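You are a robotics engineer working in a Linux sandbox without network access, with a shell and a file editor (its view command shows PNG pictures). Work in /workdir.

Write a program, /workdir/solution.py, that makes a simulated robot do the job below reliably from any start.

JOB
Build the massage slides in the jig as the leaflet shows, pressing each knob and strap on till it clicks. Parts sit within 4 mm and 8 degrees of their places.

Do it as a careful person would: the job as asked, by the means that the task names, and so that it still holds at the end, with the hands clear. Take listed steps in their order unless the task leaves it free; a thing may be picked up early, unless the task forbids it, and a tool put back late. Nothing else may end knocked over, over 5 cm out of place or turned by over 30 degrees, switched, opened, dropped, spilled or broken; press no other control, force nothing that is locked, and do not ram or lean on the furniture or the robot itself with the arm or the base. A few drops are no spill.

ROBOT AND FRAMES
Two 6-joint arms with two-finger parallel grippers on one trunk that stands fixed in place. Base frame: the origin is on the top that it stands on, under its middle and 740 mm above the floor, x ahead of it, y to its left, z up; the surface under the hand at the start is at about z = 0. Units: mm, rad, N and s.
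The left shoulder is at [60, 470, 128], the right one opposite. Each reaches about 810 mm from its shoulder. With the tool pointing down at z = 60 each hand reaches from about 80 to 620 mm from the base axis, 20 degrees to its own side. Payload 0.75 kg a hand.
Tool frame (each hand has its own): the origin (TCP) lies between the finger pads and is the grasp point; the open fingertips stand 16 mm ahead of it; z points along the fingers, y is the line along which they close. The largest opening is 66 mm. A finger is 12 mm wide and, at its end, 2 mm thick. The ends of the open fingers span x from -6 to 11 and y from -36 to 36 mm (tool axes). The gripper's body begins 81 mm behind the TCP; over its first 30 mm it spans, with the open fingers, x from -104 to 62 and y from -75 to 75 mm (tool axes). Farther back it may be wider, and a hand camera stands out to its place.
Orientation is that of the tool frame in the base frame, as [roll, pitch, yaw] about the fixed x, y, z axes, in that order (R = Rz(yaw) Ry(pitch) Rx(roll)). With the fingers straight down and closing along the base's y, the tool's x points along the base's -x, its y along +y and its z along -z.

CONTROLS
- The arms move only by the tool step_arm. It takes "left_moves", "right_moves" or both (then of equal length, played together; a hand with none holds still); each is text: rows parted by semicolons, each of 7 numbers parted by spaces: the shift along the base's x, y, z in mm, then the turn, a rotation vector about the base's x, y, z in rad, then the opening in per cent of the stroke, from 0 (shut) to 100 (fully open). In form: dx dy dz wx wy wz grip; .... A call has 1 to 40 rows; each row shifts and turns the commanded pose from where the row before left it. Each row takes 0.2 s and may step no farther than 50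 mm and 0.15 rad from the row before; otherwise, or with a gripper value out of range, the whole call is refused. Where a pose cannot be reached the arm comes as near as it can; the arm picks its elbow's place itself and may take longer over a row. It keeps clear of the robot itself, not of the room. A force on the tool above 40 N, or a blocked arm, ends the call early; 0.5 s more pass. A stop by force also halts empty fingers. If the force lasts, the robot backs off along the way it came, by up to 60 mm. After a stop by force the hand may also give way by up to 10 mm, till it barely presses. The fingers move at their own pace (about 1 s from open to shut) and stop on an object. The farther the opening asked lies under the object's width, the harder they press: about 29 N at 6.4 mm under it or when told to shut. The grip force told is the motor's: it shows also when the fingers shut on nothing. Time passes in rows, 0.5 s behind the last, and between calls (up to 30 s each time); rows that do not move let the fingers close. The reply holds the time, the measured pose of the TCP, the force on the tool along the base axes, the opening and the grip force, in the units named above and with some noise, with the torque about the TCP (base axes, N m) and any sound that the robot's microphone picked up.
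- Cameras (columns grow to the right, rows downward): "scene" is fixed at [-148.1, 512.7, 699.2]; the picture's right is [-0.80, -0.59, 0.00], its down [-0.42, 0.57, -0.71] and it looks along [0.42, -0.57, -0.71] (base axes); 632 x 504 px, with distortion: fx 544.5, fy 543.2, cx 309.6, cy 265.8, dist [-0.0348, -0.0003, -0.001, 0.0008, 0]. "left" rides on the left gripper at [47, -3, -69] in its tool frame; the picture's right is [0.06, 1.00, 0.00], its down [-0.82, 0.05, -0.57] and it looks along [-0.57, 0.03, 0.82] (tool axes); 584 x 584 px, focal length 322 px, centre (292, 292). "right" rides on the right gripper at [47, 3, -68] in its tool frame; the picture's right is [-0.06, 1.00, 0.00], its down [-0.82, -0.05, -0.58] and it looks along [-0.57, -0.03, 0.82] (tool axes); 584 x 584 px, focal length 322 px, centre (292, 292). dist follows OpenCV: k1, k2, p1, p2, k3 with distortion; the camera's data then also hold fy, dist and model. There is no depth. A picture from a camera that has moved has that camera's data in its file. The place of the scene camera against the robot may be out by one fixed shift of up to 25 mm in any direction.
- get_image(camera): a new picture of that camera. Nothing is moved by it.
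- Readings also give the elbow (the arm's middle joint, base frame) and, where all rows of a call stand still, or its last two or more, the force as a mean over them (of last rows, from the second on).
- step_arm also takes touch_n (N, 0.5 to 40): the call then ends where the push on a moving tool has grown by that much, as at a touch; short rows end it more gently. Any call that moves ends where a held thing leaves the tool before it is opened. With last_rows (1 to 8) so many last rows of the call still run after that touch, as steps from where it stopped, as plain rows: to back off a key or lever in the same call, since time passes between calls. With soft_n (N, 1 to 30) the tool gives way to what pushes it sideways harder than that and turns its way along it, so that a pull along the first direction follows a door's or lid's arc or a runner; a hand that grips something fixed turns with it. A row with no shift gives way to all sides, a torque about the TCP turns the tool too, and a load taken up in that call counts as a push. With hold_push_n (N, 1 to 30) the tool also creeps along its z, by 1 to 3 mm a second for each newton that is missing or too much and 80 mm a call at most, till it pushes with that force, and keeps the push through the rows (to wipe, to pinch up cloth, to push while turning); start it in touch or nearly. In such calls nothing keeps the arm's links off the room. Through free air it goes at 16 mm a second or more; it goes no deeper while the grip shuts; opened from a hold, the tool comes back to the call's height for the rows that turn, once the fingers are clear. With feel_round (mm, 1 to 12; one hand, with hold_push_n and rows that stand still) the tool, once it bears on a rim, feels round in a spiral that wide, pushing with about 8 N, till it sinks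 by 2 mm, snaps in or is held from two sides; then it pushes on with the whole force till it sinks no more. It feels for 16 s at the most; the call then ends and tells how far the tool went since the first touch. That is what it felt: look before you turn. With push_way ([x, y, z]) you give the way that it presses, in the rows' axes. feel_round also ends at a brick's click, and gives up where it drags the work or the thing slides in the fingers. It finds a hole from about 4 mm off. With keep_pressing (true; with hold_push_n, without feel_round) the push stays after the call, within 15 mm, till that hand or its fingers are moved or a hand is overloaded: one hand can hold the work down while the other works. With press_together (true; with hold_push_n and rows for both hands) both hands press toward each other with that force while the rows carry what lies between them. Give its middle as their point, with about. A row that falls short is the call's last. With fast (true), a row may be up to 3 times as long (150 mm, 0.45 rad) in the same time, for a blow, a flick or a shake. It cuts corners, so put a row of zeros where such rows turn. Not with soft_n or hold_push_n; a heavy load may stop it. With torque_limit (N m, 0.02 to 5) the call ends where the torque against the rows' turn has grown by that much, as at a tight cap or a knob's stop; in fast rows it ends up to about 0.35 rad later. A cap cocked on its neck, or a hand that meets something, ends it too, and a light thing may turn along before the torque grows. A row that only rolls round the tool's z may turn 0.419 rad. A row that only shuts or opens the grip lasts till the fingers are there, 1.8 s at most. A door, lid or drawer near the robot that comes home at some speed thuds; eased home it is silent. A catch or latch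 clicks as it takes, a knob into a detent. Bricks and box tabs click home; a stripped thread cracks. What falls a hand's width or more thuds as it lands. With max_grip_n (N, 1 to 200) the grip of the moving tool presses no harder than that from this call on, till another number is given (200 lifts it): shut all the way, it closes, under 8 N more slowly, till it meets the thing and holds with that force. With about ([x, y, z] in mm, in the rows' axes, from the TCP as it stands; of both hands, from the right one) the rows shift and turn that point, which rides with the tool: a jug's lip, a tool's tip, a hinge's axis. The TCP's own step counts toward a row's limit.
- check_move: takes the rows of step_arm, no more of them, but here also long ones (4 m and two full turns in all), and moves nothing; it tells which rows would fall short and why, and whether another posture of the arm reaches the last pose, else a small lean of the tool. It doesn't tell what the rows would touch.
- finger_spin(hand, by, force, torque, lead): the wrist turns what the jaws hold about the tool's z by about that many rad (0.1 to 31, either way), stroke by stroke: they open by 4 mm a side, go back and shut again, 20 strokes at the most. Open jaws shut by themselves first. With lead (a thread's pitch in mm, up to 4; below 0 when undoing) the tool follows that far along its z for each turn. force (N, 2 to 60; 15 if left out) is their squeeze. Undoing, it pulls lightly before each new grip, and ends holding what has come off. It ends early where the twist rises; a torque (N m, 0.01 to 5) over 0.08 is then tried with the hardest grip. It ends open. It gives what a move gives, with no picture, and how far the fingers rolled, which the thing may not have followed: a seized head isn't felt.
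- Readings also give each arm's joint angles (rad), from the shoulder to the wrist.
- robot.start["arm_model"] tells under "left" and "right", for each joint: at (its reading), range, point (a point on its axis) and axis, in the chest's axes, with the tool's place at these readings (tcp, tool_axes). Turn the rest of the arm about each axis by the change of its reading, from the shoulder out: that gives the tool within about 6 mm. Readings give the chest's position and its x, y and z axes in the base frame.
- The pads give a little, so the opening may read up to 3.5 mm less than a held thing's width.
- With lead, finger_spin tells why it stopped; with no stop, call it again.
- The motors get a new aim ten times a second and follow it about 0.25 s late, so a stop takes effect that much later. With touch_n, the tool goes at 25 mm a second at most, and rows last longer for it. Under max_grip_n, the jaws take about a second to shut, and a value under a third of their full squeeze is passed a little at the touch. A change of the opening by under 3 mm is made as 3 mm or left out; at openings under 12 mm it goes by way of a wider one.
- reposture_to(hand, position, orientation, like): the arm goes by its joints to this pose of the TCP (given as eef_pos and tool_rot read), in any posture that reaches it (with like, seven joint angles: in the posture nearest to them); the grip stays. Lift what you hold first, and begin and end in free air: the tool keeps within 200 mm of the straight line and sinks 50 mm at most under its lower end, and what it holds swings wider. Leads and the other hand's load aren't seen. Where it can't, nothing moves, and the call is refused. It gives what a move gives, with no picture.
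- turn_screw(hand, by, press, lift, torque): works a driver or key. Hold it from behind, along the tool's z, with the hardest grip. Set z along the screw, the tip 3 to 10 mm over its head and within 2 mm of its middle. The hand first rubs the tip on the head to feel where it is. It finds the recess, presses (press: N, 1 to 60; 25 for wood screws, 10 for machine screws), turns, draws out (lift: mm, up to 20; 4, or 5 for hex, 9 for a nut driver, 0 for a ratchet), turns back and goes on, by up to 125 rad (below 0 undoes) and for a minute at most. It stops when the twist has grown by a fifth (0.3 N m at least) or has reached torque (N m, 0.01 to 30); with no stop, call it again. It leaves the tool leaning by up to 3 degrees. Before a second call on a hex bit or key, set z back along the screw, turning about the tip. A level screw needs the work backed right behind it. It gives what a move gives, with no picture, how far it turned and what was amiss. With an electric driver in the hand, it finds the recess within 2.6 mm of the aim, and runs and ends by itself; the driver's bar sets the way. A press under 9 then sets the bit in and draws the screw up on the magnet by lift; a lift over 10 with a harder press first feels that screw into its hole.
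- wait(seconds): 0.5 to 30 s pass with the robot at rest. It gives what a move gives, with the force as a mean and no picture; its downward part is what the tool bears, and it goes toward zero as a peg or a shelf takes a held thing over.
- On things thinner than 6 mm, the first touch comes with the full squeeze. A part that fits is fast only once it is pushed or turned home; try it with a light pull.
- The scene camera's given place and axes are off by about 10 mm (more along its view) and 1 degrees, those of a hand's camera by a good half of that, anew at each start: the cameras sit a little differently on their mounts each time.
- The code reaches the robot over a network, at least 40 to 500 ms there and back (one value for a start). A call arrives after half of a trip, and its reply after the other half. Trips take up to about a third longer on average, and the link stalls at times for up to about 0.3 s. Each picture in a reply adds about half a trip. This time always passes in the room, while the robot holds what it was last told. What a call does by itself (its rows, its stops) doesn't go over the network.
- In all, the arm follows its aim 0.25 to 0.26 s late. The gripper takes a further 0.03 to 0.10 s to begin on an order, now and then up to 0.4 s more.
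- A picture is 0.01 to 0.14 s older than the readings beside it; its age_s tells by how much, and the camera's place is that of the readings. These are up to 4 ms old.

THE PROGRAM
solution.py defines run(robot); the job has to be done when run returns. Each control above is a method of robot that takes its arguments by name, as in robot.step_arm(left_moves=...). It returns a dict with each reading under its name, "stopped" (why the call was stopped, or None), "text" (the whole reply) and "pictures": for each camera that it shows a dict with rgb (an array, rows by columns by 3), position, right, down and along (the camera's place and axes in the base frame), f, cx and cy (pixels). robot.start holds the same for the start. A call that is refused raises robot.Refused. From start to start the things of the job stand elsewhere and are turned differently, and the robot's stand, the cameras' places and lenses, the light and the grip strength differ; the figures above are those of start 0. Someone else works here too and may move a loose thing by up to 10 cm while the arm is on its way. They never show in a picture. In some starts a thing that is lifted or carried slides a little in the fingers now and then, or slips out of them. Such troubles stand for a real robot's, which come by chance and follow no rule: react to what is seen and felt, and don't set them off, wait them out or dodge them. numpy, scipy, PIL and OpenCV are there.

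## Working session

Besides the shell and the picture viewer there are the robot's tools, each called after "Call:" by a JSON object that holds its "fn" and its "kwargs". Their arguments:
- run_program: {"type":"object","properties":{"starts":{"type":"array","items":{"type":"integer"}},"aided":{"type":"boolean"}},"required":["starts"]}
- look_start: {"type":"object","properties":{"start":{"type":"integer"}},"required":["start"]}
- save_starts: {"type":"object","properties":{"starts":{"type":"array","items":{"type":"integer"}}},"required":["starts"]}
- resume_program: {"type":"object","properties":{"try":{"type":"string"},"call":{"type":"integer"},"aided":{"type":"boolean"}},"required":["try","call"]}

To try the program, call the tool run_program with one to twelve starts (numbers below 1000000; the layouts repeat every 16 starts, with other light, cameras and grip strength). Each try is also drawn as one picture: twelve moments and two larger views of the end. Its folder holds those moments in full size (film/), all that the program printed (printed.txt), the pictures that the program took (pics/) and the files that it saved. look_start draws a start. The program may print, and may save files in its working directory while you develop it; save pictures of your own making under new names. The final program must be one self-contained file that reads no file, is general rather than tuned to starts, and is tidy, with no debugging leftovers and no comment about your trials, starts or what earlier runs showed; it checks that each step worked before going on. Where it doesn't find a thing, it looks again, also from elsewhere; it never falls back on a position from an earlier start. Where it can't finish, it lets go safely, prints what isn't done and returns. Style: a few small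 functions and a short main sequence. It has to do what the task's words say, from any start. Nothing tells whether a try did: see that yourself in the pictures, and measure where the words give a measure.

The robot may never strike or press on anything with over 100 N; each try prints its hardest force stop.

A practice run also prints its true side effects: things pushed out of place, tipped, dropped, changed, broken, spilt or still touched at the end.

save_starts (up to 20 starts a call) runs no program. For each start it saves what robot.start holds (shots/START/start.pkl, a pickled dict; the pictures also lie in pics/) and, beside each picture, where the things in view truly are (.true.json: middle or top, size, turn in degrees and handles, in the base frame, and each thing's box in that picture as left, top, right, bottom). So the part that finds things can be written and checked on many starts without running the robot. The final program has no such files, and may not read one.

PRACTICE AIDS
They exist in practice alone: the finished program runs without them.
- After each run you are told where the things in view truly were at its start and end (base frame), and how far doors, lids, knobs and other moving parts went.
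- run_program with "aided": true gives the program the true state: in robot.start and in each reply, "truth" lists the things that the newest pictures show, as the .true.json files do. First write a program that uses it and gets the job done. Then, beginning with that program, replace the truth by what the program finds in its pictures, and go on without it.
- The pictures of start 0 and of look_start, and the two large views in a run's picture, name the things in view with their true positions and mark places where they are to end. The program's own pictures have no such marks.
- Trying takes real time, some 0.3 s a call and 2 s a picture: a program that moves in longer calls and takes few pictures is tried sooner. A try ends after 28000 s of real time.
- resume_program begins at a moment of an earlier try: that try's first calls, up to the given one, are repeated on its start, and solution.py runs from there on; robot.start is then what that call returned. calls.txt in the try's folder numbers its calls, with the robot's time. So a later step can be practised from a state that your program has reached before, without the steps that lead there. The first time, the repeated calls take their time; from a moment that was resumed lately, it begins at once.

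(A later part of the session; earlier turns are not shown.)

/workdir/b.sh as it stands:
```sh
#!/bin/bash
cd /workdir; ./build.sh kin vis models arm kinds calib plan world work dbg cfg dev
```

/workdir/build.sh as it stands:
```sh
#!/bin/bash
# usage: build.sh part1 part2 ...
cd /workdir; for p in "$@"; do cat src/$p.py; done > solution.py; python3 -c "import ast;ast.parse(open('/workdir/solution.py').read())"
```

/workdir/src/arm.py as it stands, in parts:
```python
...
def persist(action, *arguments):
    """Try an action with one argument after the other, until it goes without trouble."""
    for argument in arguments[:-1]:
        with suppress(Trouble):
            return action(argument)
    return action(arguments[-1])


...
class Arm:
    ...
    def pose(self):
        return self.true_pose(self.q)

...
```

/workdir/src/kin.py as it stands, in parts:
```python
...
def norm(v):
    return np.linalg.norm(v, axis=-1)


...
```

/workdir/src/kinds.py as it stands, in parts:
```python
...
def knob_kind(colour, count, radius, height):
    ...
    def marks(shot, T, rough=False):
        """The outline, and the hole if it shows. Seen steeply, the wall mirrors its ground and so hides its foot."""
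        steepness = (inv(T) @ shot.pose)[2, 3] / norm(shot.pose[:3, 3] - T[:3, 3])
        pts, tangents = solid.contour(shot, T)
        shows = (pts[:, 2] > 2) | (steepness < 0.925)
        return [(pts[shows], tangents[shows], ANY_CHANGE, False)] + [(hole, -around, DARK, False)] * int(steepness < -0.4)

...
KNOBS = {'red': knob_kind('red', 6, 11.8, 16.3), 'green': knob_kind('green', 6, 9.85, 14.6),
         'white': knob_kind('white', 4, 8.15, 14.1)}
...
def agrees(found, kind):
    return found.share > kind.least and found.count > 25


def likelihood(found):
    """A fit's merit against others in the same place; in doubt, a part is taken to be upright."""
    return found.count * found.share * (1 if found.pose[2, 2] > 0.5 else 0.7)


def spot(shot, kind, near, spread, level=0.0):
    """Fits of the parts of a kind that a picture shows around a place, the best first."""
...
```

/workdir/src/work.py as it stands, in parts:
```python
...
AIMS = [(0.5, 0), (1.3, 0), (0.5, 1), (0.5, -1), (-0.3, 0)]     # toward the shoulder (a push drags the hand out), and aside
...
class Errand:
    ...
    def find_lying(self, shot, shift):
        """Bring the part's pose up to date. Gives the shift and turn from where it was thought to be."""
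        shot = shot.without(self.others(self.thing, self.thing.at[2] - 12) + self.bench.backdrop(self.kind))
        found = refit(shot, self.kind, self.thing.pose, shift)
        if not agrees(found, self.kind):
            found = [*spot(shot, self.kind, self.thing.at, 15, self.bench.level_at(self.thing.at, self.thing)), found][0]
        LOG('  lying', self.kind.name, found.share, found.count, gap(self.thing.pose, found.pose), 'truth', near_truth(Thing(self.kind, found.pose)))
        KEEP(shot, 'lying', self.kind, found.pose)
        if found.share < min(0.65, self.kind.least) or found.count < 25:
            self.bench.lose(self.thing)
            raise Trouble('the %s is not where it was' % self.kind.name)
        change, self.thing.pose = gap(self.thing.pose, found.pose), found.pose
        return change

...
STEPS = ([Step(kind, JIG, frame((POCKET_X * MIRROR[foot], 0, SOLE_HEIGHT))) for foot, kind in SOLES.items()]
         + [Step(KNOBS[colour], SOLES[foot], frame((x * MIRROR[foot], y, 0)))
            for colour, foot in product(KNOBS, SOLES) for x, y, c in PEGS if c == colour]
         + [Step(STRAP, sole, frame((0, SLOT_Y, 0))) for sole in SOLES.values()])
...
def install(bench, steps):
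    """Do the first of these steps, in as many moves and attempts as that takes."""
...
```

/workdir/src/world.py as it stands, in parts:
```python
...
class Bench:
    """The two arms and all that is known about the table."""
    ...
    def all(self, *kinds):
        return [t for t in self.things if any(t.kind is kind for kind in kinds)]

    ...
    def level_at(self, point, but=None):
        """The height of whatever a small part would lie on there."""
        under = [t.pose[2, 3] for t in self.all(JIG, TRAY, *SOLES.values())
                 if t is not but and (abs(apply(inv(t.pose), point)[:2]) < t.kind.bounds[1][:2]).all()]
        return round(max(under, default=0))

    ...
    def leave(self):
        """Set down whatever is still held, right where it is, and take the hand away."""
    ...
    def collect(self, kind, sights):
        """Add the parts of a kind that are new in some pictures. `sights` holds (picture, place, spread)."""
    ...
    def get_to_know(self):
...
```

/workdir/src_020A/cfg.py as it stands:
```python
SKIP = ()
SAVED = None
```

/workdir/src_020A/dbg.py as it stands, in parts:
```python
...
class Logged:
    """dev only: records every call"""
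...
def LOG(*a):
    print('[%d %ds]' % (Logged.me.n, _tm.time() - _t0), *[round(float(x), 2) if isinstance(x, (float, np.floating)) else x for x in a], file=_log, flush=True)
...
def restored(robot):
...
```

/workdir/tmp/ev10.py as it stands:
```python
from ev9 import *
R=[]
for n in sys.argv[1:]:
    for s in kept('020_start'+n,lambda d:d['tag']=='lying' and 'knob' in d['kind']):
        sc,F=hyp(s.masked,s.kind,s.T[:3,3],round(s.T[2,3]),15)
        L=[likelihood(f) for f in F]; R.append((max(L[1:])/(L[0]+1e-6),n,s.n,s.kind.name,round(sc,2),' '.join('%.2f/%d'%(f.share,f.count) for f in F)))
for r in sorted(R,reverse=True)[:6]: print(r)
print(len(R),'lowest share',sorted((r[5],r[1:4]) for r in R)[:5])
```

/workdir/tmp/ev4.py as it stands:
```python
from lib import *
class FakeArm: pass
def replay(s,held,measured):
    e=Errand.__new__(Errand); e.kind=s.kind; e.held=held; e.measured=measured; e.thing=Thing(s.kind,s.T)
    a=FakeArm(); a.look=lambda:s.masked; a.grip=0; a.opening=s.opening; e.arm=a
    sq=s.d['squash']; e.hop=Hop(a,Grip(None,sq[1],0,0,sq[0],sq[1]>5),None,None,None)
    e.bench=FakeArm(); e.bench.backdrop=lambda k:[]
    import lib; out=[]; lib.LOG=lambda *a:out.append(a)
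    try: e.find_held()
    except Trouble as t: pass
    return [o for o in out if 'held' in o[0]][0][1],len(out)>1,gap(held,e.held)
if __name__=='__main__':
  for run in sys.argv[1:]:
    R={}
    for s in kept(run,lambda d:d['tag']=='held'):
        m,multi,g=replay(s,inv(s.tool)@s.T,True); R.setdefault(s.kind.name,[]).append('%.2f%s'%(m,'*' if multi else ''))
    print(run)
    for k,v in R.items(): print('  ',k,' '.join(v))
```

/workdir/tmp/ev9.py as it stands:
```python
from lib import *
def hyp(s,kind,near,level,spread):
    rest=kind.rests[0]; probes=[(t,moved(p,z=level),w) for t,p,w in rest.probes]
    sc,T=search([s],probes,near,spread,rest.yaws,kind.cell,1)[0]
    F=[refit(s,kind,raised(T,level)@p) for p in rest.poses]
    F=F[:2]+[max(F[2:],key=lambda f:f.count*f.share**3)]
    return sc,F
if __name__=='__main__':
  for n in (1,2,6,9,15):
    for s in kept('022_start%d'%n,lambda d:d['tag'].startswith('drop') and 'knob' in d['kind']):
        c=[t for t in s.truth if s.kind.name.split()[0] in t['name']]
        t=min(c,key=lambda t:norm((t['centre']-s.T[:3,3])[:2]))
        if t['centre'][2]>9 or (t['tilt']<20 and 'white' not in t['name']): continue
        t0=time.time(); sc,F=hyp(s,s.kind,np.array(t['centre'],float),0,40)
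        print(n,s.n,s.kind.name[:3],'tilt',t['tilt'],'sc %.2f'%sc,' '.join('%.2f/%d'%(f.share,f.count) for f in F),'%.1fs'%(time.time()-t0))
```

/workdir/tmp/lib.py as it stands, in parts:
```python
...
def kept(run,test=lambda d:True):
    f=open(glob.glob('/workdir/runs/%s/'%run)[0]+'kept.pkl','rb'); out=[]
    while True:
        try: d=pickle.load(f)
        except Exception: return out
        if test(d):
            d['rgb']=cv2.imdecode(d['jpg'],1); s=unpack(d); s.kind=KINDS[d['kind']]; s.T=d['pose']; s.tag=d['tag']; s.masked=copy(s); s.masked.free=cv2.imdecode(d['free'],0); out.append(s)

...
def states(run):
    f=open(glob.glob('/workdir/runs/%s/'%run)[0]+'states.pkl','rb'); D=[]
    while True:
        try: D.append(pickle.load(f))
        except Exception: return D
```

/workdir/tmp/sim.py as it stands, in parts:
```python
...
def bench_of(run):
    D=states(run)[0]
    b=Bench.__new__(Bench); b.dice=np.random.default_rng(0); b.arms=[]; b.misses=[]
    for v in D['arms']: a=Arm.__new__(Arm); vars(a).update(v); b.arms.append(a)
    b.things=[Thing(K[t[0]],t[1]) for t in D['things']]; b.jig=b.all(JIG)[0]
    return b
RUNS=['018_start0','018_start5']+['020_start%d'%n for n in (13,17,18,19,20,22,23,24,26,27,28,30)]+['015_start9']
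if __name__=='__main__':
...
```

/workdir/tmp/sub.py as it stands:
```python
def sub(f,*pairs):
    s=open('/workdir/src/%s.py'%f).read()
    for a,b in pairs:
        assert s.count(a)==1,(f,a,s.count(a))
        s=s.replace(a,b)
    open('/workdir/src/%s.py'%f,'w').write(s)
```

```bash
cd /workdir/tmp; cat > e7.py <<'EOF'
from sub import sub
sub('kinds',
("""Seen steeply, the wall mirrors its ground and so hides its foot.""","""Seen steeply, a coloured wall mirrors the ground and hides its foot."""),
("(steepness < 0.925)","(steepness < 0.925 or colour == 'white')"),
("found.count * found.share * (1 if found.pose[2, 2] > 0.5 else 0.7)","found.share + found.count / 150 + 0.25 * (found.pose[2, 2] > 0.5)"))
sub('work',
("""        if not agrees(found, self.kind):
            found = [*spot(shot, self.kind, self.thing.at, 15, self.bench.level_at(self.thing.at, self.thing)), found][0]
""","""        if not agrees(found, self.kind) or len(self.kind.rests[0].poses) > 1:
            level = self.bench.level_at(self.thing.at, self.thing)
            found = max([found, *spot(shot, self.kind, self.thing.at, 15, level)[:1]], key=likelihood)
"""))
EOF
python3 e7.py; sed -i "s|max(L\[1:\])/(L\[0\]+1e-6)|round(float(max(L[1:])-L[0]),2)|" ev10.py; sed -i "s|'%.1fs'%(time.time()-t0))|'->',np.argmax([likelihood(f) for f in F]))|" ev9.py
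(python3 ev10.py 13 17 18 19 20 22 > a.txt &  python3 ev10.py 23 24 26 27 30 > b.txt; wait); cat a.txt b.txt | cut -c1-200; python3 ev9.py | grep -v "tilt 0 .*-> 0"; sed -i 's/Hop(a,Grip(None,sq\[1\],0,0,sq\[0\],sq\[1\]>5),None,None,None)/Hop(a,Grip(None,sq[1],0,0,sq[0],sq[1]>5),None,None,None,0)/' ev4.py;  python3 ev4.py 020_start20 020_start26 | cut -c1-330
```

```text
(-0.12, '18', 610, 'white knob', 0.82, '0.91/73 0.39/54 0.78/112')
(-0.18, '22', 399, 'green knob', 0.98, '0.78/35 0.41/55 0.71/55')
(-0.18, '20', 411, 'green knob', 0.94, '0.83/65 0.45/62 0.89/67')
(-0.18, '13', 410, 'green knob', 0.99, '0.77/37 0.42/56 0.70/58')
(-0.23, '19', 326, 'green knob', 0.96, '0.84/41 0.40/54 0.77/54')
(-0.24, '20', 610, 'white knob', 0.93, '0.94/75 0.53/74 0.93/78')
107 lowest share [('0.67/52 0.34/45 0.61/49', ('17', 279, 'red knob')), ('0.71/55 0.28/38 0.68/54', ('17', 242, 'red knob')), ('0.76/59 0.27/36 0.63/50', ('20', 253, 'red knob')), ('0.77/37 0.42/56 0.
(-0.11, '26', 434, 'green knob', 1.0, '0.79/38 0.40/54 0.80/57')
(-0.2, '23', 477, 'green knob', 0.99, '0.76/59 0.49/68 0.80/60')
(-0.22, '30', 375, 'green knob', 0.99, '0.86/42 0.46/62 0.77/60')
(-0.22, '27', 557, 'white knob', 1.0, '0.97/78 0.60/84 0.98/82')
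(-0.22, '27', 335, 'green knob', 0.99, '0.87/39 0.37/50 0.77/58')
(-0.22, '26', 314, 'green knob', 0.97, '0.87/45 0.29/39 0.79/61')
82 lowest share [('0.71/55 0.37/50 0.64/49', ('24', 249, 'red knob')), ('0.76/59 0.49/68 0.80/60', ('23', 477, 'green knob')), ('0.77/60 0.27/38 0.67/55', ('24', 286, 'red knob')), ('0.79/38 0.40/54 0
1 128 whi tilt 180 sc 0.58 0.58/44 0.93/127 0.80/67 -> 1
1 130 whi tilt 180 sc 0.60 0.51/39 0.93/126 0.81/66 -> 1
1 192 whi tilt 90 sc 0.98 0.65/52 0.36/49 0.90/71 -> 2
1 194 whi tilt 90 sc 0.99 0.70/56 0.38/52 1.00/79 -> 2
1 224 red tilt 175 sc 1.00 1.00/48 0.98/131 0.73/57 -> 1
1 226 red tilt 175 sc 1.00 1.00/45 0.86/115 0.76/61 -> 1
2 130 red tilt 180 sc 1.00 1.00/45 0.96/129 0.72/58 -> 1
2 132 red tilt 180 sc 1.00 1.00/45 0.88/118 0.70/58 -> 1
15 126 whi tilt 90 sc 0.97 0.72/55 0.37/50 0.93/68 -> 2
15 128 whi tilt 90 sc 0.89 0.76/58 0.40/55 1.00/82 -> 2
15 193 whi tilt 170 sc 0.82 0.75/57 0.84/114 0.75/60 -> 1
15 195 whi tilt 170 sc 0.76 0.82/62 0.76/104 0.74/56 -> 0
15 230 red tilt 180 sc 0.81 1.00/78 0.95/127 0.85/68 -> 1
15 232 red tilt 180 sc 1.00 1.00/45 0.86/115 0.76/60 -> 1
020_start20
   right sole 0.89 0.90 0.92
   left sole 0.88 0.89 0.89
   red knob 1.00 0.91 0.93 0.98 0.81 0.83 0.96 0.77 0.82 0.81 0.86* 0.71 1.00 0.93 0.90 1.00 0.96 0.96
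   green knob 0.92 0.87 0.92 0.88 0.90 0.90 0.89 0.95 0.95 0.85 0.85 0.82 0.98 0.95 0.98 1.00 1.00 1.00
   white knob 1.00 1.00 1.00 1.00 1.00 1.00 0.97 0.97 0.88 0.97 1.00 0.91 0.92 1.00 1.00
   strap 1.00* 0.98* 1.00 1.00 0.96 1.00* 1.00* 0.98* 0.98* 1.00 1.00 0.98
020_start26
   right sole 1.00 1.00 1.00
   left sole 0.92 0.92 0.92
   red knob 0.87 0.79 0.81 0.93 0.87 0.80 0.88 0.84 0.73 0.89 0.83 0.89 0.98 0.96 0.94 0.98 0.98 0.98
   green knob 0.93 0.87 0.90 0.95 0.85 0.83 0.95 0.90 0.90 0.91 0.86 0.91 0.89 0.85 0.88 1.00 0.93 0.86 1.00 0.98 1.00 0.90 0.83 0.95
   white knob 1.00 0.96 0.80 0.97 0.97 0.94 1.00 0.97 0.90 1.00 1.00 0.97
   strap 1.00* 1.00* 1.00 0.96 0.90 1.00* 0.96* 1.00 0.70 0.91
```

```bash
cd /workdir/tmp; cat > ev11.py <<'EOF'
from sim import *
for run in sys.argv[1:]:
    b=bench_of(run); old=[t for t in b.things if 'knob' in t.kind.name]; b.things=[t for t in b.things if t not in old]; n0=states(run)[0]['n']; t0=time.time()
    S=kept(run,lambda d:d['tag']=='hunt' and 'knob' in d['kind'] and d['n']<=n0)
    for s in S:
        for k in KNOBS.values():
            if len(b.all(k))<k.count: b.collect(k,[(s,s.T[:3,3],170)])
    new=b.all(*KNOBS.values())
    bad=[(t.kind.name,t.at,round(t.pose[2,2],1)) for t in new if t.pose[2,2]<.5 or min(norm(t.at-o.at) for o in old if o.kind is t.kind)>3]
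    print(run,len(S),len(new),bad,'%ds'%(time.time()-t0),flush=True)
EOF
(python3 ev11.py 020_start{13,17,18,19,20,22} > a.txt &  python3 ev11.py 020_start{23,24,26,27,28,30} > b.txt; wait); cat a.txt b.txt | cut -c1-300
```

```text
020_start13 4 16 [] 17s
020_start17 2 16 [] 16s
020_start18 2 16 [] 16s
020_start19 2 16 [] 16s
020_start20 2 16 [] 15s
020_start22 2 16 [] 14s
020_start23 2 16 [] 16s
020_start24 2 16 [] 16s
020_start26 2 16 [] 16s
020_start27 2 16 [] 17s
020_start28 2 16 [] 16s
020_start30 2 16 [] 15s
```

```bash
cd /workdir/tmp; sed -i "s/+\['015_start9'\]//" sim.py; (python3 sim.py 018_start0 018_start5 020_start{13,17,18,19,20} > a.txt &  python3 sim.py 020_start{22,23,24,26,27,28,30} > b.txt; wait); cat a.txt b.txt | sed 's/ [0-9]*:[lr]1\b//g' | cut -c1-250
cat > ../src/dev.py <<'EOF'


def run(robot):
    robot = Logged(robot)
    try:
        if SAVED:
            bench, first = restored(robot)
        else:
            bench, first = Bench(robot), 0
            bench.get_to_know()
        for i in range(first, len(STEPS)):
            if i not in SKIP:
                install(bench, STEPS[i:])
                LOG('DONE', i, STEPS[i].kind.name)
        LOG('ALL DONE'); print('all done')
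    except Exception as e:
        LOG(_tb.format_exc()); print(repr(e))
    bench.leave()
EOF
cd ..; ./b.sh
```

```text
018_start0 yj -104 0:r3 1:l0 6:l0@150,55,0>r0 7:l0@150,55,0>r0 18:r36@330,-573,25>r48@470,-624,13>r0 19:l39@328,335,25>l52@110,-264,13>r0 12s
018_start5 yj -294 0:r3 18:r51@470,-774,13>r0 19:l55@361,164,25>r50@110,-734,13>r0 8s
020_start13 yj -198 0:r0@110,-198,22>r3 18:r46@230,-598,13>r0 19:l51@110,-118,13>r0 5s
020_start17 yj -52 0:r0 1:l0 18:r46@310,-492,13>r0 19:l9@368,387,25>l52@470,227,13>l0 8s
020_start18 yj -147 0:r0 1:l0@110,-147,22!6>r3 7:l0@150,12,0>r0 17:l0@150,12,0>r0 18:r46@150,-667,13>r0 19:l47@110,-227,13>r0 7s
020_start19 yj -101 0:r3 1:l0 7:l0@110,-101,0>r0 18:r33@481,-520,25>r46@270,-541,13>r0 19:l46@270,298,13>l1 10s
020_start20 yj -101 0:r0 1:l0 7:l0@110,-101,0>r0 18:r47@310,-621,13>r0 19:l42@150,280,25>r45@310,-541,13>r0 9s
020_start22 yj -201 0:r0 1:l0@150,118,22!8>r0!8 18:r39@481,-700,25>r46@110,-721,13>r0 19:l52@110,-161,13>r0 8s
020_start23 yj -97 0:r0 1:l0 7:l0@150,62,0>r0 18:r50@230,-617,13>r0 19:l30@110,244,25>r50@310,-497,13>r0 10s
020_start24 yj -95 0:r0 1:l0 7:l0@150,-95,0>r0 18:r47@470,-535,13>r0 19:l50@270,344,13>l1 6s
020_start26 yj -109 0:r3 1:l0 7:l0@150,90,0>r0 18:r50@310,-549,13>r0 19:l48@110,-149,13>r0 6s
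020_start27 yj -99 0:r0 1:l0 7:l0@150,60,0>r0 18:r3@250,-608,25>r52@470,-539,13>r0 19:l51@110,100,13>r1 8s
020_start28 yj -201 0:r0!-16 1:l3@150,118,22>r0 7:l0@150,-1,0>r0 18:r39@481,-740,25>r46@110,-681,13>r0 19:l46@150,78,13>r0 9s
020_start30 yj -301 0:r0 1:l0@230,98,22>r0 18:r42@259,-721,25>r48@470,-741,13>r0 19:l59@401,158,25>r46@110,-741,13>r0 10s
```

Call:
{"fn": "run_program", "kwargs": {"starts": [32,34,35,37,38,39,41,42,44,45,46,47], "aided": true}}

```text
start 32: the program ran to its end; ended at 1703 s after 801 calls; force stops 0; side effects: none; picture: runs/023_start32/film.png
truly, at the start (base frame, mm): left-foot massage sole middle [277.0, 312.0, 15.0], turned 94.0 degrees; right-foot massage sole middle [358.0, -502.0, 15.0], turned 77.0 degrees; large red knob middle [299.0, 129.0, 12.0], turned -99.0 degrees; ribbed green knob middle [347.0, 121.0, 11.0], turned -99.0 degrees; small white knob middle [307.0, 176.0, 11.0], turned -99.0 degrees; ribbed green knob middle [260.0, 184.0, 11.0], turned -99.0 degrees; large red knob middle [205.0, 144.0, 12.0], turned -99.0 degrees; ribbed green knob middle [252.0, 137.0, 11.0], turned -99.0 degrees; large red knob middle [354.0, 168.0, 12.0], turned -99.0 degrees; small white knob middle [212.0, 192.0, 11.0], turned -99.0 degrees; sandal strap middle [606.0, 232.0, 26.0], turned 15.0 degrees; large red knob middle [313.0, -344.0, 12.0], turned -103.0 degrees; ribbed green knob middle [231.0, -275.0, 11.0], turned -103.0 degrees; small white knob middle [220.0, -321.0, 11.0], turned -103.0 degrees; ribbed green knob middle [278.0, -286.0, 11.0], turned -103.0 degrees; large red knob middle [266.0, -333.0, 12.0], turned -103.0 degrees
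truly, at the end (base frame, mm): left-foot massage sole middle [319.0, -43.0, 24.0], turned -89.0 degrees; right-foot massage sole middle [319.0, -156.0, 24.0], turned -90.0 degrees; large red knob middle [362.0, -60.0, 39.0], turned -148.0 degrees; ribbed green knob middle [328.0, -39.0, 39.0], turned -99.0 degrees; large red knob middle [225.0, -44.0, 39.0], turned -101.0 degrees; ribbed green knob middle [261.0, -44.0, 39.0], turned -70.0 degrees; small white knob middle [295.0, -47.0, 38.0], turned 127.0 degrees; sandal strap middle [360.0, -43.0, 53.0], turned 91.0 degrees; ribbed green knob middle [261.0, -156.0, 39.0], turned -90.0 degrees; small white knob middle [295.0, -152.0, 38.0], turned -108.0 degrees; ribbed green knob middle [328.0, -160.0, 39.0], turned -107.0 degrees; large red knob middle [225.0, -155.0, 39.0], turned -73.0 degrees; ribbed green knob middle [362.0, -173.0, 39.0], turned -91.0 degrees; large red knob middle [403.0, -141.0, 39.0], turned -89.0 degrees; sandal strap middle [360.0, -156.0, 53.0], turned -91.0 degrees; heart charm middle [264.0, 565.0, 15.0], turned -110.0 degrees
Trying again: the left sole is not where it was.
Trying again: the strap is not where it was.
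all done

start 34: the program ran to its end; ended at 1584 s after 785 calls; force stops 0; side effects: none; picture: runs/023_start34/film.png
truly, at the start (base frame, mm): left-foot massage sole middle [125.0, 228.0, 15.0], turned -100.0 degrees; right-foot massage sole middle [333.0, -581.0, 15.0], turned -84.0 degrees; large red knob middle [326.0, 44.0, 12.0], turned -92.0 degrees; ribbed green knob middle [374.0, 43.0, 11.0], turned -92.0 degrees; small white knob middle [327.0, 92.0, 11.0], turned -92.0 degrees; ribbed green knob middle [279.0, 94.0, 11.0], turned -92.0 degrees; large red knob middle [230.0, 47.0, 12.0], turned -92.0 degrees; ribbed green knob middle [278.0, 46.0, 11.0], turned -92.0 degrees; large red knob middle [375.0, 91.0, 12.0], turned -92.0 degrees; small white knob middle [231.0, 95.0, 11.0], turned -92.0 degrees; sandal strap middle [447.0, 292.0, 26.0], turned -124.0 degrees; large red knob middle [301.0, -387.0, 12.0], turned -86.0 degrees; ribbed green knob middle [202.0, -346.0, 11.0], turned -86.0 degrees; small white knob middle [205.0, -394.0, 11.0], turned -86.0 degrees; ribbed green knob middle [250.0, -343.0, 11.0], turned -86.0 degrees; large red knob middle [253.0, -391.0, 12.0], turned -86.0 degrees
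truly, at the end (base frame, mm): left-foot massage sole middle [320.0, -95.0, 24.0], turned -90.0 degrees; right-foot massage sole middle [319.0, -207.0, 24.0], turned -91.0 degrees; ribbed green knob middle [329.0, -91.0, 39.0], turned -120.0 degrees; large red knob middle [226.0, -96.0, 39.0], turned -105.0 degrees; ribbed green knob middle [262.0, -95.0, 39.0], turned -120.0 degrees; large red knob middle [404.0, -111.0, 39.0], turned -152.0 degrees; small white knob middle [296.0, -99.0, 38.0], turned -135.0 degrees; sandal strap middle [361.0, -95.0, 53.0], turned 90.0 degrees; ribbed green knob middle [261.0, -206.0, 39.0], turned -87.0 degrees; small white knob middle [295.0, -203.0, 38.0], turned -69.0 degrees; ribbed green knob middle [328.0, -211.0, 39.0], turned -71.0 degrees; large red knob middle [225.0, -206.0, 39.0], turned -43.0 degrees; large red knob middle [403.0, -192.0, 39.0], turned -71.0 degrees; sandal strap middle [360.0, -207.0, 53.0], turned 90.0 degrees; heart charm middle [264.0, 515.0, 15.0], turned -110.0 degrees; star charm middle [316.0, 515.0, 15.0], turned -65.0 degrees
all done

start 35: the program ran to its end; ended at 1555 s after 739 calls; force stops 0; side effects: none; picture: runs/023_start35/film.png
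truly, at the start (base frame, mm): left-foot massage sole middle [203.0, 292.0, 15.0], turned -95.0 degrees; right-foot massage sole middle [432.0, -547.0, 15.0], turned 68.0 degrees; large red knob middle [206.0, 79.0, 12.0], turned -78.0 degrees; ribbed green knob middle [253.0, 89.0, 11.0], turned -78.0 degrees; small white knob middle [197.0, 126.0, 11.0], turned -78.0 degrees; ribbed green knob middle [150.0, 116.0, 11.0], turned -78.0 degrees; large red knob middle [112.0, 60.0, 12.0], turned -78.0 degrees; ribbed green knob middle [159.0, 69.0, 11.0], turned -78.0 degrees; large red knob middle [244.0, 136.0, 12.0], turned -78.0 degrees; small white knob middle [103.0, 107.0, 11.0], turned -78.0 degrees; sandal strap middle [553.0, 211.0, 26.0], turned 172.0 degrees; large red knob middle [292.0, -357.0, 12.0], turned -69.0 degrees; ribbed green knob middle [185.0, -347.0, 11.0], turned -69.0 degrees; small white knob middle [202.0, -392.0, 11.0], turned -69.0 degrees; ribbed green knob middle [230.0, -330.0, 11.0], turned -69.0 degrees; large red knob middle [247.0, -375.0, 12.0], turned -69.0 degrees
truly, at the end (base frame, mm): left-foot massage sole middle [320.0, -44.0, 24.0], turned -90.0 degrees; right-foot massage sole middle [321.0, -155.0, 24.0], turned -90.0 degrees; large red knob middle [363.0, -61.0, 39.0], turned -108.0 degrees; ribbed green knob middle [363.0, -27.0, 39.0], turned -92.0 degrees; ribbed green knob middle [262.0, -44.0, 39.0], turned -50.0 degrees; large red knob middle [226.0, -44.0, 39.0], turned 55.0 degrees; ribbed green knob middle [329.0, -40.0, 39.0], turned -138.0 degrees; small white knob middle [296.0, -48.0, 38.0], turned 11.0 degrees; sandal strap middle [361.0, -44.0, 53.0], turned 90.0 degrees; large red knob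 middle [364.0, -138.0, 39.0], turned -51.0 degrees; ribbed green knob middle [263.0, -155.0, 39.0], turned -69.0 degrees; small white knob middle [297.0, -151.0, 38.0], turned -55.0 degrees; ribbed green knob middle [330.0, -159.0, 39.0], turned -56.0 degrees; large red knob middle [227.0, -155.0, 39.0], turned -39.0 degrees; ribbed green knob middle [364.0, -172.0, 39.0], turned -54.0 degrees; sandal strap middle [362.0, -155.0, 53.0], turned 90.0 degrees
Trying again: the fingers shut beside the red knob.
Trying again: the strap is not where it was.
all done

start 37: the program ran to its end; ended at 1363 s after 667 calls; force stops 0; side effects: none; picture: runs/023_start37/film.png
truly, at the start (base frame, mm): left-foot massage sole middle [296.0, 90.0, 15.0], turned -70.0 degrees; right-foot massage sole middle [217.0, -741.0, 15.0], turned 35.0 degrees; large red knob middle [266.0, -117.0, 12.0], turned -84.0 degrees; ribbed green knob middle [314.0, -112.0, 11.0], turned -84.0 degrees; small white knob middle [261.0, -69.0, 11.0], turned -84.0 degrees; ribbed green knob middle [213.0, -75.0, 11.0], turned -84.0 degrees; large red knob middle [171.0, -128.0, 12.0], turned -84.0 degrees; ribbed green knob middle [218.0, -122.0, 11.0], turned -84.0 degrees; large red knob middle [309.0, -64.0, 12.0], turned -84.0 degrees; small white knob middle [165.0, -80.0, 11.0], turned -84.0 degrees; sandal strap middle [546.0, 51.0, 26.0], turned 91.0 degrees; large red knob middle [348.0, -527.0, 12.0], turned -92.0 degrees; ribbed green knob middle [253.0, -477.0, 11.0], turned -92.0 degrees; small white knob middle [252.0, -525.0, 11.0], turned -92.0 degrees; ribbed green knob middle [301.0, -478.0, 11.0], turned -92.0 degrees; large red knob middle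 [300.0, -526.0, 12.0], turned -92.0 degrees
truly, at the end (base frame, mm): left-foot massage sole middle [319.0, -245.0, 24.0], turned -90.0 degrees; right-foot massage sole middle [319.0, -357.0, 24.0], turned -90.0 degrees; large red knob middle [362.0, -262.0, 39.0], turned -113.0 degrees; ribbed green knob middle [261.0, -245.0, 39.0], turned -112.0 degrees; large red knob middle [225.0, -245.0, 39.0], turned -99.0 degrees; ribbed green knob middle [328.0, -241.0, 39.0], turned -127.0 degrees; small white knob middle [295.0, -249.0, 38.0], turned -113.0 degrees; sandal strap middle [360.0, -245.0, 53.0], turned 90.0 degrees; ribbed green knob middle [261.0, -357.0, 39.0], turned -63.0 degrees; small white knob middle [295.0, -353.0, 38.0], turned -64.0 degrees; ribbed green knob middle [328.0, -361.0, 39.0], turned -60.0 degrees; large red knob middle [225.0, -357.0, 39.0], turned -45.0 degrees; ribbed green knob middle [362.0, -374.0, 39.0], turned -137.0 degrees; large red knob middle [403.0, -341.0, 39.0], turned -75.0 degrees; small white knob middle [399.0, -375.0, 38.0], turned -46.0 degrees; sandal strap middle [360.0, -357.0, 53.0], turned -90.0 degrees
Trying again: the white knob is not where it was.
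all done

start 38: the program ran to its end; ended at 2101 s after 1220 calls; force stops 0; side effects: none; picture: runs/023_start38/film.png
truly, at the start (base frame, mm): left-foot massage sole middle [386.0, 217.0, 15.0], turned -34.0 degrees; right-foot massage sole middle [245.0, -644.0, 15.0], turned 79.0 degrees; large red knob middle [299.0, -21.0, 12.0], turned -88.0 degrees; ribbed green knob middle [347.0, -18.0, 11.0], turned -88.0 degrees; small white knob middle [297.0, 27.0, 11.0], turned -88.0 degrees; ribbed green knob middle [249.0, 25.0, 11.0], turned -88.0 degrees; large red knob middle [203.0, -25.0, 12.0], turned -88.0 degrees; ribbed green knob middle [251.0, -23.0, 11.0], turned -88.0 degrees; large red knob middle [345.0, 30.0, 12.0], turned -88.0 degrees; small white knob middle [201.0, 23.0, 11.0], turned -88.0 degrees; sandal strap middle [571.0, 166.0, 26.0], turned 156.0 degrees; large red knob middle [343.0, -422.0, 12.0], turned -83.0 degrees; ribbed green knob middle [242.0, -386.0, 11.0], turned -83.0 degrees; small white knob middle [247.0, -434.0, 11.0], turned -83.0 degrees; ribbed green knob middle [289.0, -380.0, 11.0], turned -83.0 degrees; large red knob middle [295.0, -428.0, 12.0], turned -83.0 degrees
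truly, at the end (base frame, mm): left-foot massage sole middle [321.0, -145.0, 24.0], turned -90.0 degrees; right-foot massage sole middle [318.0, -255.0, 24.0], turned -90.0 degrees; large red knob middle [364.0, -162.0, 39.0], turned -100.0 degrees; ribbed green knob middle [352.0, -23.0, 11.0], turned -89.0 degrees; small white knob middle [297.0, 27.0, 11.0], turned -88.0 degrees; ribbed green knob middle [249.0, 25.0, 11.0], turned -88.0 degrees; large red knob middle [228.0, -145.0, 41.0], turned -97.0 degrees; ribbed green knob middle [251.0, -23.0, 11.0], turned -88.0 degrees; large red knob middle [336.0, 5.0, 12.0], turned -119.0 degrees; small white knob middle [201.0, 23.0, 11.0], turned -88.0 degrees; sandal strap middle [571.0, 166.0, 26.0], turned 156.0 degrees; large red knob middle [361.0, -238.0, 39.0], turned -53.0 degrees; ribbed green knob middle [242.0, -386.0, 11.0], turned -83.0 degrees; small white knob middle [247.0, -434.0, 11.0], turned -83.0 degrees; ribbed green knob middle [289.0, -380.0, 11.0], turned -83.0 degrees; large red knob middle [225.0, -256.0, 39.0], turned -38.0 degrees
Trying again: the right arm was stopped.
Trying again: the right arm was stopped.
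Trying again: the red knob did not click.
Trying again: the red knob did not click.
Trying again: the red knob did not click.
Trying again: the red knob did not click.
Trying again: the red knob did not click.
Trying again: the red knob did not click.
Trying again: the red knob did not click.
Trying again: the red knob did not click.
Trying again: the red knob did not click.
Trying again: the red knob did not click.
Trying again: the red knob did not click.
Trying again: the red knob did not click.
Trying again: the red knob did not click.
Trying again: the red knob did not click.
Trouble('a red knob could not be put in its place')

start 39: the program ran to its end; ended at 1477 s after 756 calls; force stops 0; side effects: none; picture: runs/023_start39/film.png
truly, at the start (base frame, mm): left-foot massage sole middle [263.0, 324.0, 15.0], turned -98.0 degrees; right-foot massage sole middle [331.0, -553.0, 15.0], turned 9.0 degrees; large red knob middle [371.0, 120.0, 12.0], turned -99.0 degrees; ribbed green knob middle [418.0, 112.0, 11.0], turned -99.0 degrees; small white knob middle [379.0, 167.0, 11.0], turned -99.0 degrees; ribbed green knob middle [331.0, 175.0, 11.0], turned -99.0 degrees; large red knob middle [276.0, 135.0, 12.0], turned -99.0 degrees; ribbed green knob middle [323.0, 128.0, 11.0], turned -99.0 degrees; large red knob middle [426.0, 159.0, 12.0], turned -99.0 degrees; small white knob middle [284.0, 183.0, 11.0], turned -99.0 degrees; sandal strap middle [548.0, 177.0, 26.0], turned -1.0 degrees; large red knob middle [297.0, -332.0, 12.0], turned -92.0 degrees; ribbed green knob middle [203.0, -281.0, 11.0], turned -92.0 degrees; small white knob middle [201.0, -329.0, 11.0], turned -92.0 degrees; ribbed green knob middle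 [251.0, -283.0, 11.0], turned -92.0 degrees; large red knob middle [249.0, -331.0, 12.0], turned -92.0 degrees
truly, at the end (base frame, mm): left-foot massage sole middle [319.0, -44.0, 24.0], turned -90.0 degrees; right-foot massage sole middle [319.0, -157.0, 24.0], turned -90.0 degrees; large red knob middle [362.0, -61.0, 39.0], turned -115.0 degrees; ribbed green knob middle [361.0, -27.0, 39.0], turned 158.0 degrees; small white knob middle [398.0, -26.0, 38.0], turned -113.0 degrees; ribbed green knob middle [328.0, -40.0, 39.0], turned 112.0 degrees; large red knob middle [225.0, -44.0, 39.0], turned -116.0 degrees; ribbed green knob middle [261.0, -44.0, 39.0], turned -82.0 degrees; large red knob middle [403.0, -60.0, 39.0], turned -159.0 degrees; small white knob middle [295.0, -48.0, 38.0], turned -172.0 degrees; sandal strap middle [360.0, -44.0, 53.0], turned -90.0 degrees; large red knob middle [362.0, -140.0, 39.0], turned -76.0 degrees; ribbed green knob middle [261.0, -157.0, 39.0], turned -108.0 degrees; small white knob middle [295.0, -153.0, 38.0], turned -91.0 degrees; ribbed green knob middle [328.0, -161.0, 39.0], turned -93.0 degrees; large red knob middle [225.0, -157.0, 39.0], turned -77.0 degrees
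Trying again: the red knob is not where it was.
all done

start 41: the program ran to its end; ended at 1470 s after 704 calls; force stops 0; side effects: none; picture: runs/023_start41/film.png
truly, at the start (base frame, mm): left-foot massage sole middle [350.0, 450.0, 15.0], turned 58.0 degrees; right-foot massage sole middle [272.0, -390.0, 15.0], turned 63.0 degrees; large red knob middle [246.0, 175.0, 12.0], turned -94.0 degrees; ribbed green knob middle [294.0, 171.0, 11.0], turned -94.0 degrees; small white knob middle [250.0, 223.0, 11.0], turned -94.0 degrees; ribbed green knob middle [202.0, 226.0, 11.0], turned -94.0 degrees; large red knob middle [150.0, 182.0, 12.0], turned -94.0 degrees; ribbed green knob middle [198.0, 178.0, 11.0], turned -94.0 degrees; large red knob middle [298.0, 219.0, 12.0], turned -94.0 degrees; small white knob middle [154.0, 230.0, 11.0], turned -94.0 degrees; sandal strap middle [482.0, 266.0, 26.0], turned 173.0 degrees; large red knob middle [354.0, -226.0, 12.0], turned -93.0 degrees; ribbed green knob middle [261.0, -173.0, 11.0], turned -93.0 degrees; small white knob middle [258.0, -221.0, 11.0], turned -93.0 degrees; ribbed green knob middle [308.0, -176.0, 11.0], turned -93.0 degrees; large red knob middle [306.0, -224.0, 12.0], turned -93.0 degrees
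truly, at the end (base frame, mm): left-foot massage sole middle [321.0, 56.0, 24.0], turned -90.0 degrees; right-foot massage sole middle [320.0, -56.0, 24.0], turned -90.0 degrees; ribbed green knob middle [330.0, 61.0, 39.0], turned -91.0 degrees; large red knob middle [227.0, 56.0, 39.0], turned -76.0 degrees; ribbed green knob middle [263.0, 56.0, 39.0], turned -80.0 degrees; large red knob middle [405.0, 41.0, 39.0], turned -92.0 degrees; small white knob middle [297.0, 52.0, 38.0], turned -84.0 degrees; sandal strap middle [362.0, 57.0, 53.0], turned -89.0 degrees; ribbed green knob middle [262.0, -56.0, 39.0], turned -121.0 degrees; small white knob middle [296.0, -52.0, 38.0], turned -93.0 degrees; ribbed green knob middle [329.0, -60.0, 39.0], turned -77.0 degrees; large red knob middle [226.0, -56.0, 39.0], turned -63.0 degrees; large red knob middle [404.0, -41.0, 39.0], turned -93.0 degrees; small white knob middle [400.0, -75.0, 38.0], turned -80.0 degrees; sandal strap middle [361.0, -57.0, 53.0], turned 90.0 degrees; flower charm middle [265.0, 615.0, 15.0], turned -80.0 degrees
all done

start 42: the program ran to its end; ended at 1780 s after 719 calls; force stops 0; side effects: none; picture: runs/023_start42/film.png
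truly, at the start (base frame, mm): left-foot massage sole middle [234.0, 324.0, 15.0], turned -169.0 degrees; right-foot massage sole middle [347.0, -460.0, 15.0], turned 96.0 degrees; large red knob middle [327.0, 74.0, 12.0], turned -90.0 degrees; ribbed green knob middle [375.0, 74.0, 11.0], turned -90.0 degrees; small white knob middle [327.0, 122.0, 11.0], turned -90.0 degrees; ribbed green knob middle [279.0, 122.0, 11.0], turned -90.0 degrees; large red knob middle [231.0, 75.0, 12.0], turned -90.0 degrees; ribbed green knob middle [279.0, 74.0, 11.0], turned -90.0 degrees; large red knob middle [375.0, 122.0, 12.0], turned -90.0 degrees; small white knob middle [231.0, 123.0, 11.0], turned -90.0 degrees; sandal strap middle [462.0, 232.0, 26.0], turned 179.0 degrees; large red knob middle [283.0, -322.0, 12.0], turned -86.0 degrees; ribbed green knob middle [184.0, -280.0, 11.0], turned -86.0 degrees; small white knob middle [188.0, -328.0, 11.0], turned -86.0 degrees; ribbed green knob middle [232.0, -277.0, 11.0], turned -86.0 degrees; large red knob middle [235.0, -325.0, 12.0], turned -86.0 degrees
truly, at the end (base frame, mm): left-foot massage sole middle [319.0, -45.0, 24.0], turned -90.0 degrees; right-foot massage sole middle [319.0, -157.0, 24.0], turned -90.0 degrees; large red knob middle [362.0, -62.0, 39.0], turned -95.0 degrees; ribbed green knob middle [328.0, -41.0, 39.0], turned -90.0 degrees; large red knob middle [225.0, -45.0, 39.0], turned -92.0 degrees; ribbed green knob middle [261.0, -45.0, 39.0], turned -76.0 degrees; small white knob middle [295.0, -49.0, 38.0], turned -122.0 degrees; sandal strap middle [360.0, -45.0, 53.0], turned -90.0 degrees; ribbed green knob middle [261.0, -157.0, 39.0], turned -102.0 degrees; small white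 knob middle [295.0, -153.0, 38.0], turned -90.0 degrees; ribbed green knob middle [328.0, -161.0, 39.0], turned -88.0 degrees; large red knob middle [225.0, -157.0, 39.0], turned -73.0 degrees; ribbed green knob middle [362.0, -174.0, 39.0], turned -88.0 degrees; sandal strap middle [360.0, -157.0, 53.0], turned -90.0 degrees; orange left-foot toddler slide middle [300.0, -875.0, 24.0], turned 93.0 degrees; right knob tray middle [257.0, -301.0, 4.0], turned -86.0 degrees
all done

start 44: the program ran to its end; ended at 600 s after 164 calls; force stops 0; side effects: none; picture: runs/023_start44/film.png
truly, at the start (base frame, mm): left-foot massage sole middle [327.0, 230.0, 15.0], turned 47.0 degrees; right-foot massage sole middle [183.0, -601.0, 15.0], turned -81.0 degrees; large red knob middle [378.0, -3.0, 12.0], turned -93.0 degrees; ribbed green knob middle [426.0, -5.0, 11.0], turned -93.0 degrees; small white knob middle [380.0, 45.0, 11.0], turned -93.0 degrees; ribbed green knob middle [332.0, 48.0, 11.0], turned -93.0 degrees; large red knob middle [282.0, 2.0, 12.0], turned -93.0 degrees; ribbed green knob middle [330.0, 0.0, 11.0], turned -93.0 degrees; large red knob middle [428.0, 43.0, 12.0], turned -93.0 degrees; small white knob middle [284.0, 50.0, 11.0], turned -93.0 degrees; sandal strap middle [558.0, 98.0, 26.0], turned -71.0 degrees; large red knob middle [319.0, -424.0, 12.0], turned -95.0 degrees; ribbed green knob middle [228.0, -368.0, 11.0], turned -95.0 degrees; small white knob middle [224.0, -416.0, 11.0], turned -95.0 degrees; ribbed green knob middle [276.0, -372.0, 11.0], turned -95.0 degrees; large red knob middle [272.0, -420.0, 12.0], turned -95.0 degrees
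truly, at the end (base frame, mm): left-foot massage sole middle [327.0, 230.0, 15.0], turned 47.0 degrees; right-foot massage sole middle [183.0, -601.0, 15.0], turned -81.0 degrees; large red knob middle [378.0, -3.0, 12.0], turned -93.0 degrees; ribbed green knob middle [426.0, -5.0, 11.0], turned -93.0 degrees; small white knob middle [380.0, 45.0, 11.0], turned -93.0 degrees; ribbed green knob middle [332.0, 48.0, 11.0], turned -93.0 degrees; large red knob middle [282.0, 2.0, 12.0], turned -93.0 degrees; ribbed green knob middle [330.0, 0.0, 11.0], turned -93.0 degrees; large red knob middle [428.0, 43.0, 12.0], turned -93.0 degrees; small white knob middle [284.0, 50.0, 11.0], turned -93.0 degrees; sandal strap middle [558.0, 98.0, 26.0], turned -71.0 degrees; large red knob middle [319.0, -424.0, 12.0], turned -95.0 degrees; ribbed green knob middle [228.0, -368.0, 11.0], turned -95.0 degrees; small white knob middle [224.0, -416.0, 11.0], turned -95.0 degrees; ribbed green knob middle [276.0, -372.0, 11.0], turned -95.0 degrees; large red knob middle [272.0, -420.0, 12.0], turned -95.0 degrees
Trying again: the right arm was stopped.
Trying again: the right arm was stopped.
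Trying again: the right arm was stopped.
Trying again: the right arm was stopped.
Trying again: the right arm was stopped.
Trying again: the right arm was stopped.
Trying again: the right arm was stopped.
Trying again: the right arm was stopped.
Trying again: the right arm was stopped.
Trying again: the right arm was stopped.
Trying again: the right arm was stopped.
Trying again: the right arm was stopped.
Trying again: the right arm was stopped.
Trying again: the right arm was stopped.
Trying again: the right arm was stopped.
Trying again: the right arm was stopped.
Trouble('a right sole could not be put in its place')

start 45: the program ran to its end; ended at 1557 s after 760 calls; force stops 0; side effects: none; picture: runs/023_start45/film.png
truly, at the start (base frame, mm): left-foot massage sole middle [179.0, 201.0, 15.0], turned 115.0 degrees; right-foot massage sole middle [371.0, -615.0, 15.0], turned -50.0 degrees; large red knob middle [258.0, -9.0, 12.0], turned -79.0 degrees; ribbed green knob middle [305.0, 0.0, 11.0], turned -79.0 degrees; small white knob middle [249.0, 38.0, 11.0], turned -79.0 degrees; ribbed green knob middle [202.0, 28.0, 11.0], turned -79.0 degrees; large red knob middle [164.0, -28.0, 12.0], turned -79.0 degrees; ribbed green knob middle [211.0, -19.0, 11.0], turned -79.0 degrees; large red knob middle [296.0, 47.0, 12.0], turned -79.0 degrees; small white knob middle [155.0, 19.0, 11.0], turned -79.0 degrees; sandal strap middle [407.0, 192.0, 26.0], turned -124.0 degrees; large red knob middle [372.0, -434.0, 12.0], turned -96.0 degrees; ribbed green knob middle [281.0, -377.0, 11.0], turned -96.0 degrees; small white knob middle [276.0, -425.0, 11.0], turned -96.0 degrees; ribbed green knob middle [329.0, -382.0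, 11.0], turned -96.0 degrees; large red knob middle [324.0, -429.0, 12.0], turned -96.0 degrees
truly, at the end (base frame, mm): left-foot massage sole middle [321.0, -145.0, 24.0], turned -90.0 degrees; right-foot massage sole middle [319.0, -257.0, 24.0], turned -91.0 degrees; ribbed green knob middle [364.0, -128.0, 39.0], turned -95.0 degrees; large red knob middle [227.0, -145.0, 39.0], turned -93.0 degrees; ribbed green knob middle [330.0, -141.0, 39.0], turned -124.0 degrees; large red knob middle [405.0, -161.0, 39.0], turned -50.0 degrees; small white knob middle [297.0, -149.0, 38.0], turned -123.0 degrees; sandal strap middle [362.0, -145.0, 53.0], turned 90.0 degrees; large red knob middle [362.0, -240.0, 39.0], turned -68.0 degrees; ribbed green knob middle [261.0, -256.0, 39.0], turned -66.0 degrees; small white knob middle [295.0, -253.0, 38.0], turned -66.0 degrees; ribbed green knob middle [327.0, -261.0, 39.0], turned -79.0 degrees; large red knob middle [225.0, -256.0, 39.0], turned -53.0 degrees; sandal strap middle [360.0, -257.0, 53.0], turned -91.0 degrees; heart charm middle [264.0, 465.0, 15.0], turned -110.0 degrees; star charm middle [316.0, 465.0, 15.0], turned -65.0 degrees
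Trying again: the strap is not where it was.
all done

start 46: the program ran to its end; ended at 1535 s after 742 calls; force stops 0; side effects: none; picture: runs/023_start46/film.png
truly, at the start (base frame, mm): left-foot massage sole middle [409.0, 108.0, 15.0], turned -82.0 degrees; right-foot massage sole middle [205.0, -749.0, 15.0], turned -139.0 degrees; large red knob middle [330.0, -87.0, 12.0], turned -82.0 degrees; ribbed green knob middle [378.0, -80.0, 11.0], turned -82.0 degrees; small white knob middle [324.0, -39.0, 11.0], turned -82.0 degrees; ribbed green knob middle [276.0, -45.0, 11.0], turned -82.0 degrees; large red knob middle [235.0, -99.0, 12.0], turned -82.0 degrees; ribbed green knob middle [283.0, -93.0, 11.0], turned -82.0 degrees; large red knob middle [371.0, -33.0, 12.0], turned -82.0 degrees; small white knob middle [229.0, -51.0, 11.0], turned -82.0 degrees; sandal strap middle [561.0, -22.0, 26.0], turned 80.0 degrees; large red knob middle [319.0, -547.0, 12.0], turned -95.0 degrees; ribbed green knob middle [228.0, -490.0, 11.0], turned -95.0 degrees; small white knob middle [223.0, -538.0, 11.0], turned -95.0 degrees; ribbed green knob middle [275.0, -495.0, 11.0], turned -95.0 degrees; large red knob middle [271.0, -542.0, 12.0], turned -95.0 degrees
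truly, at the end (base frame, mm): left-foot massage sole middle [319.0, -245.0, 24.0], turned -90.0 degrees; right-foot massage sole middle [318.0, -356.0, 24.0], turned -90.0 degrees; large red knob middle [361.0, -262.0, 39.0], turned -113.0 degrees; ribbed green knob middle [261.0, -245.0, 39.0], turned -97.0 degrees; large red knob middle [225.0, -244.0, 39.0], turned -83.0 degrees; ribbed green knob middle [328.0, -241.0, 39.0], turned -112.0 degrees; large red knob middle [402.0, -261.0, 39.0], turned -113.0 degrees; small white knob middle [295.0, -249.0, 38.0], turned -114.0 degrees; sandal strap middle [360.0, -245.0, 53.0], turned 89.0 degrees; ribbed green knob middle [260.0, -356.0, 39.0], turned -66.0 degrees; small white knob middle [294.0, -352.0, 38.0], turned -51.0 degrees; ribbed green knob middle [327.0, -360.0, 39.0], turned -66.0 degrees; large red knob middle [224.0, -356.0, 39.0], turned -50.0 degrees; ribbed green knob middle [361.0, -373.0, 39.0], turned -141.0 degrees; large red knob middle [402.0, -341.0, 39.0], turned -78.0 degrees; small white knob middle [398.0, -375.0, 38.0], turned -35.0 degrees
all done

start 47: the program ran to its end; ended at 1566 s after 754 calls; force stops 0; side effects: none; picture: runs/023_start47/film.png
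truly, at the start (base frame, mm): left-foot massage sole middle [339.0, 378.0, 15.0], turned -97.0 degrees; right-foot massage sole middle [348.0, -432.0, 15.0], turned 89.0 degrees; large red knob middle [316.0, 180.0, 12.0], turned -85.0 degrees; ribbed green knob middle [364.0, 184.0, 11.0], turned -85.0 degrees; small white knob middle [312.0, 228.0, 11.0], turned -85.0 degrees; ribbed green knob middle [264.0, 224.0, 11.0], turned -85.0 degrees; large red knob middle [220.0, 172.0, 12.0], turned -85.0 degrees; ribbed green knob middle [268.0, 176.0, 11.0], turned -85.0 degrees; large red knob middle [360.0, 232.0, 12.0], turned -85.0 degrees; small white knob middle [216.0, 220.0, 11.0], turned -85.0 degrees; sandal strap middle [451.0, 162.0, 26.0], turned 2.0 degrees; large red knob middle [319.0, -231.0, 12.0], turned -76.0 degrees; ribbed green knob middle [214.0, -207.0, 11.0], turned -76.0 degrees; small white knob middle [226.0, -254.0, 11.0], turned -76.0 degrees; ribbed green knob middle [261.0, -196.0, 11.0], turned -76.0 degrees; large red knob middle [273.0, -242.0, 12.0], turned -76.0 degrees
truly, at the end (base frame, mm): left-foot massage sole middle [319.0, 57.0, 24.0], turned -90.0 degrees; right-foot massage sole middle [320.0, -57.0, 24.0], turned -90.0 degrees; small white knob middle [399.0, 75.0, 38.0], turned -83.0 degrees; ribbed green knob middle [261.0, 56.0, 39.0], turned -84.0 degrees; large red knob middle [225.0, 56.0, 39.0], turned -84.0 degrees; ribbed green knob middle [328.0, 61.0, 39.0], turned -84.0 degrees; large red knob middle [403.0, 41.0, 39.0], turned -85.0 degrees; small white knob middle [295.0, 53.0, 38.0], turned -70.0 degrees; sandal strap middle [360.0, 57.0, 53.0], turned 90.0 degrees; ribbed green knob middle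 [262.0, -58.0, 39.0], turned -92.0 degrees; small white knob middle [296.0, -54.0, 38.0], turned -79.0 degrees; ribbed green knob middle [329.0, -62.0, 39.0], turned -61.0 degrees; large red knob middle [226.0, -58.0, 39.0], turned -62.0 degrees; large red knob middle [404.0, -42.0, 39.0], turned -77.0 degrees; small white knob middle [400.0, -76.0, 38.0], turned -61.0 degrees; sandal strap middle [361.0, -58.0, 53.0], turned -89.0 degrees
Trying again: the left sole is not where it was.
Trying again: the left sole does not lie flat in its pocket.
all done
```

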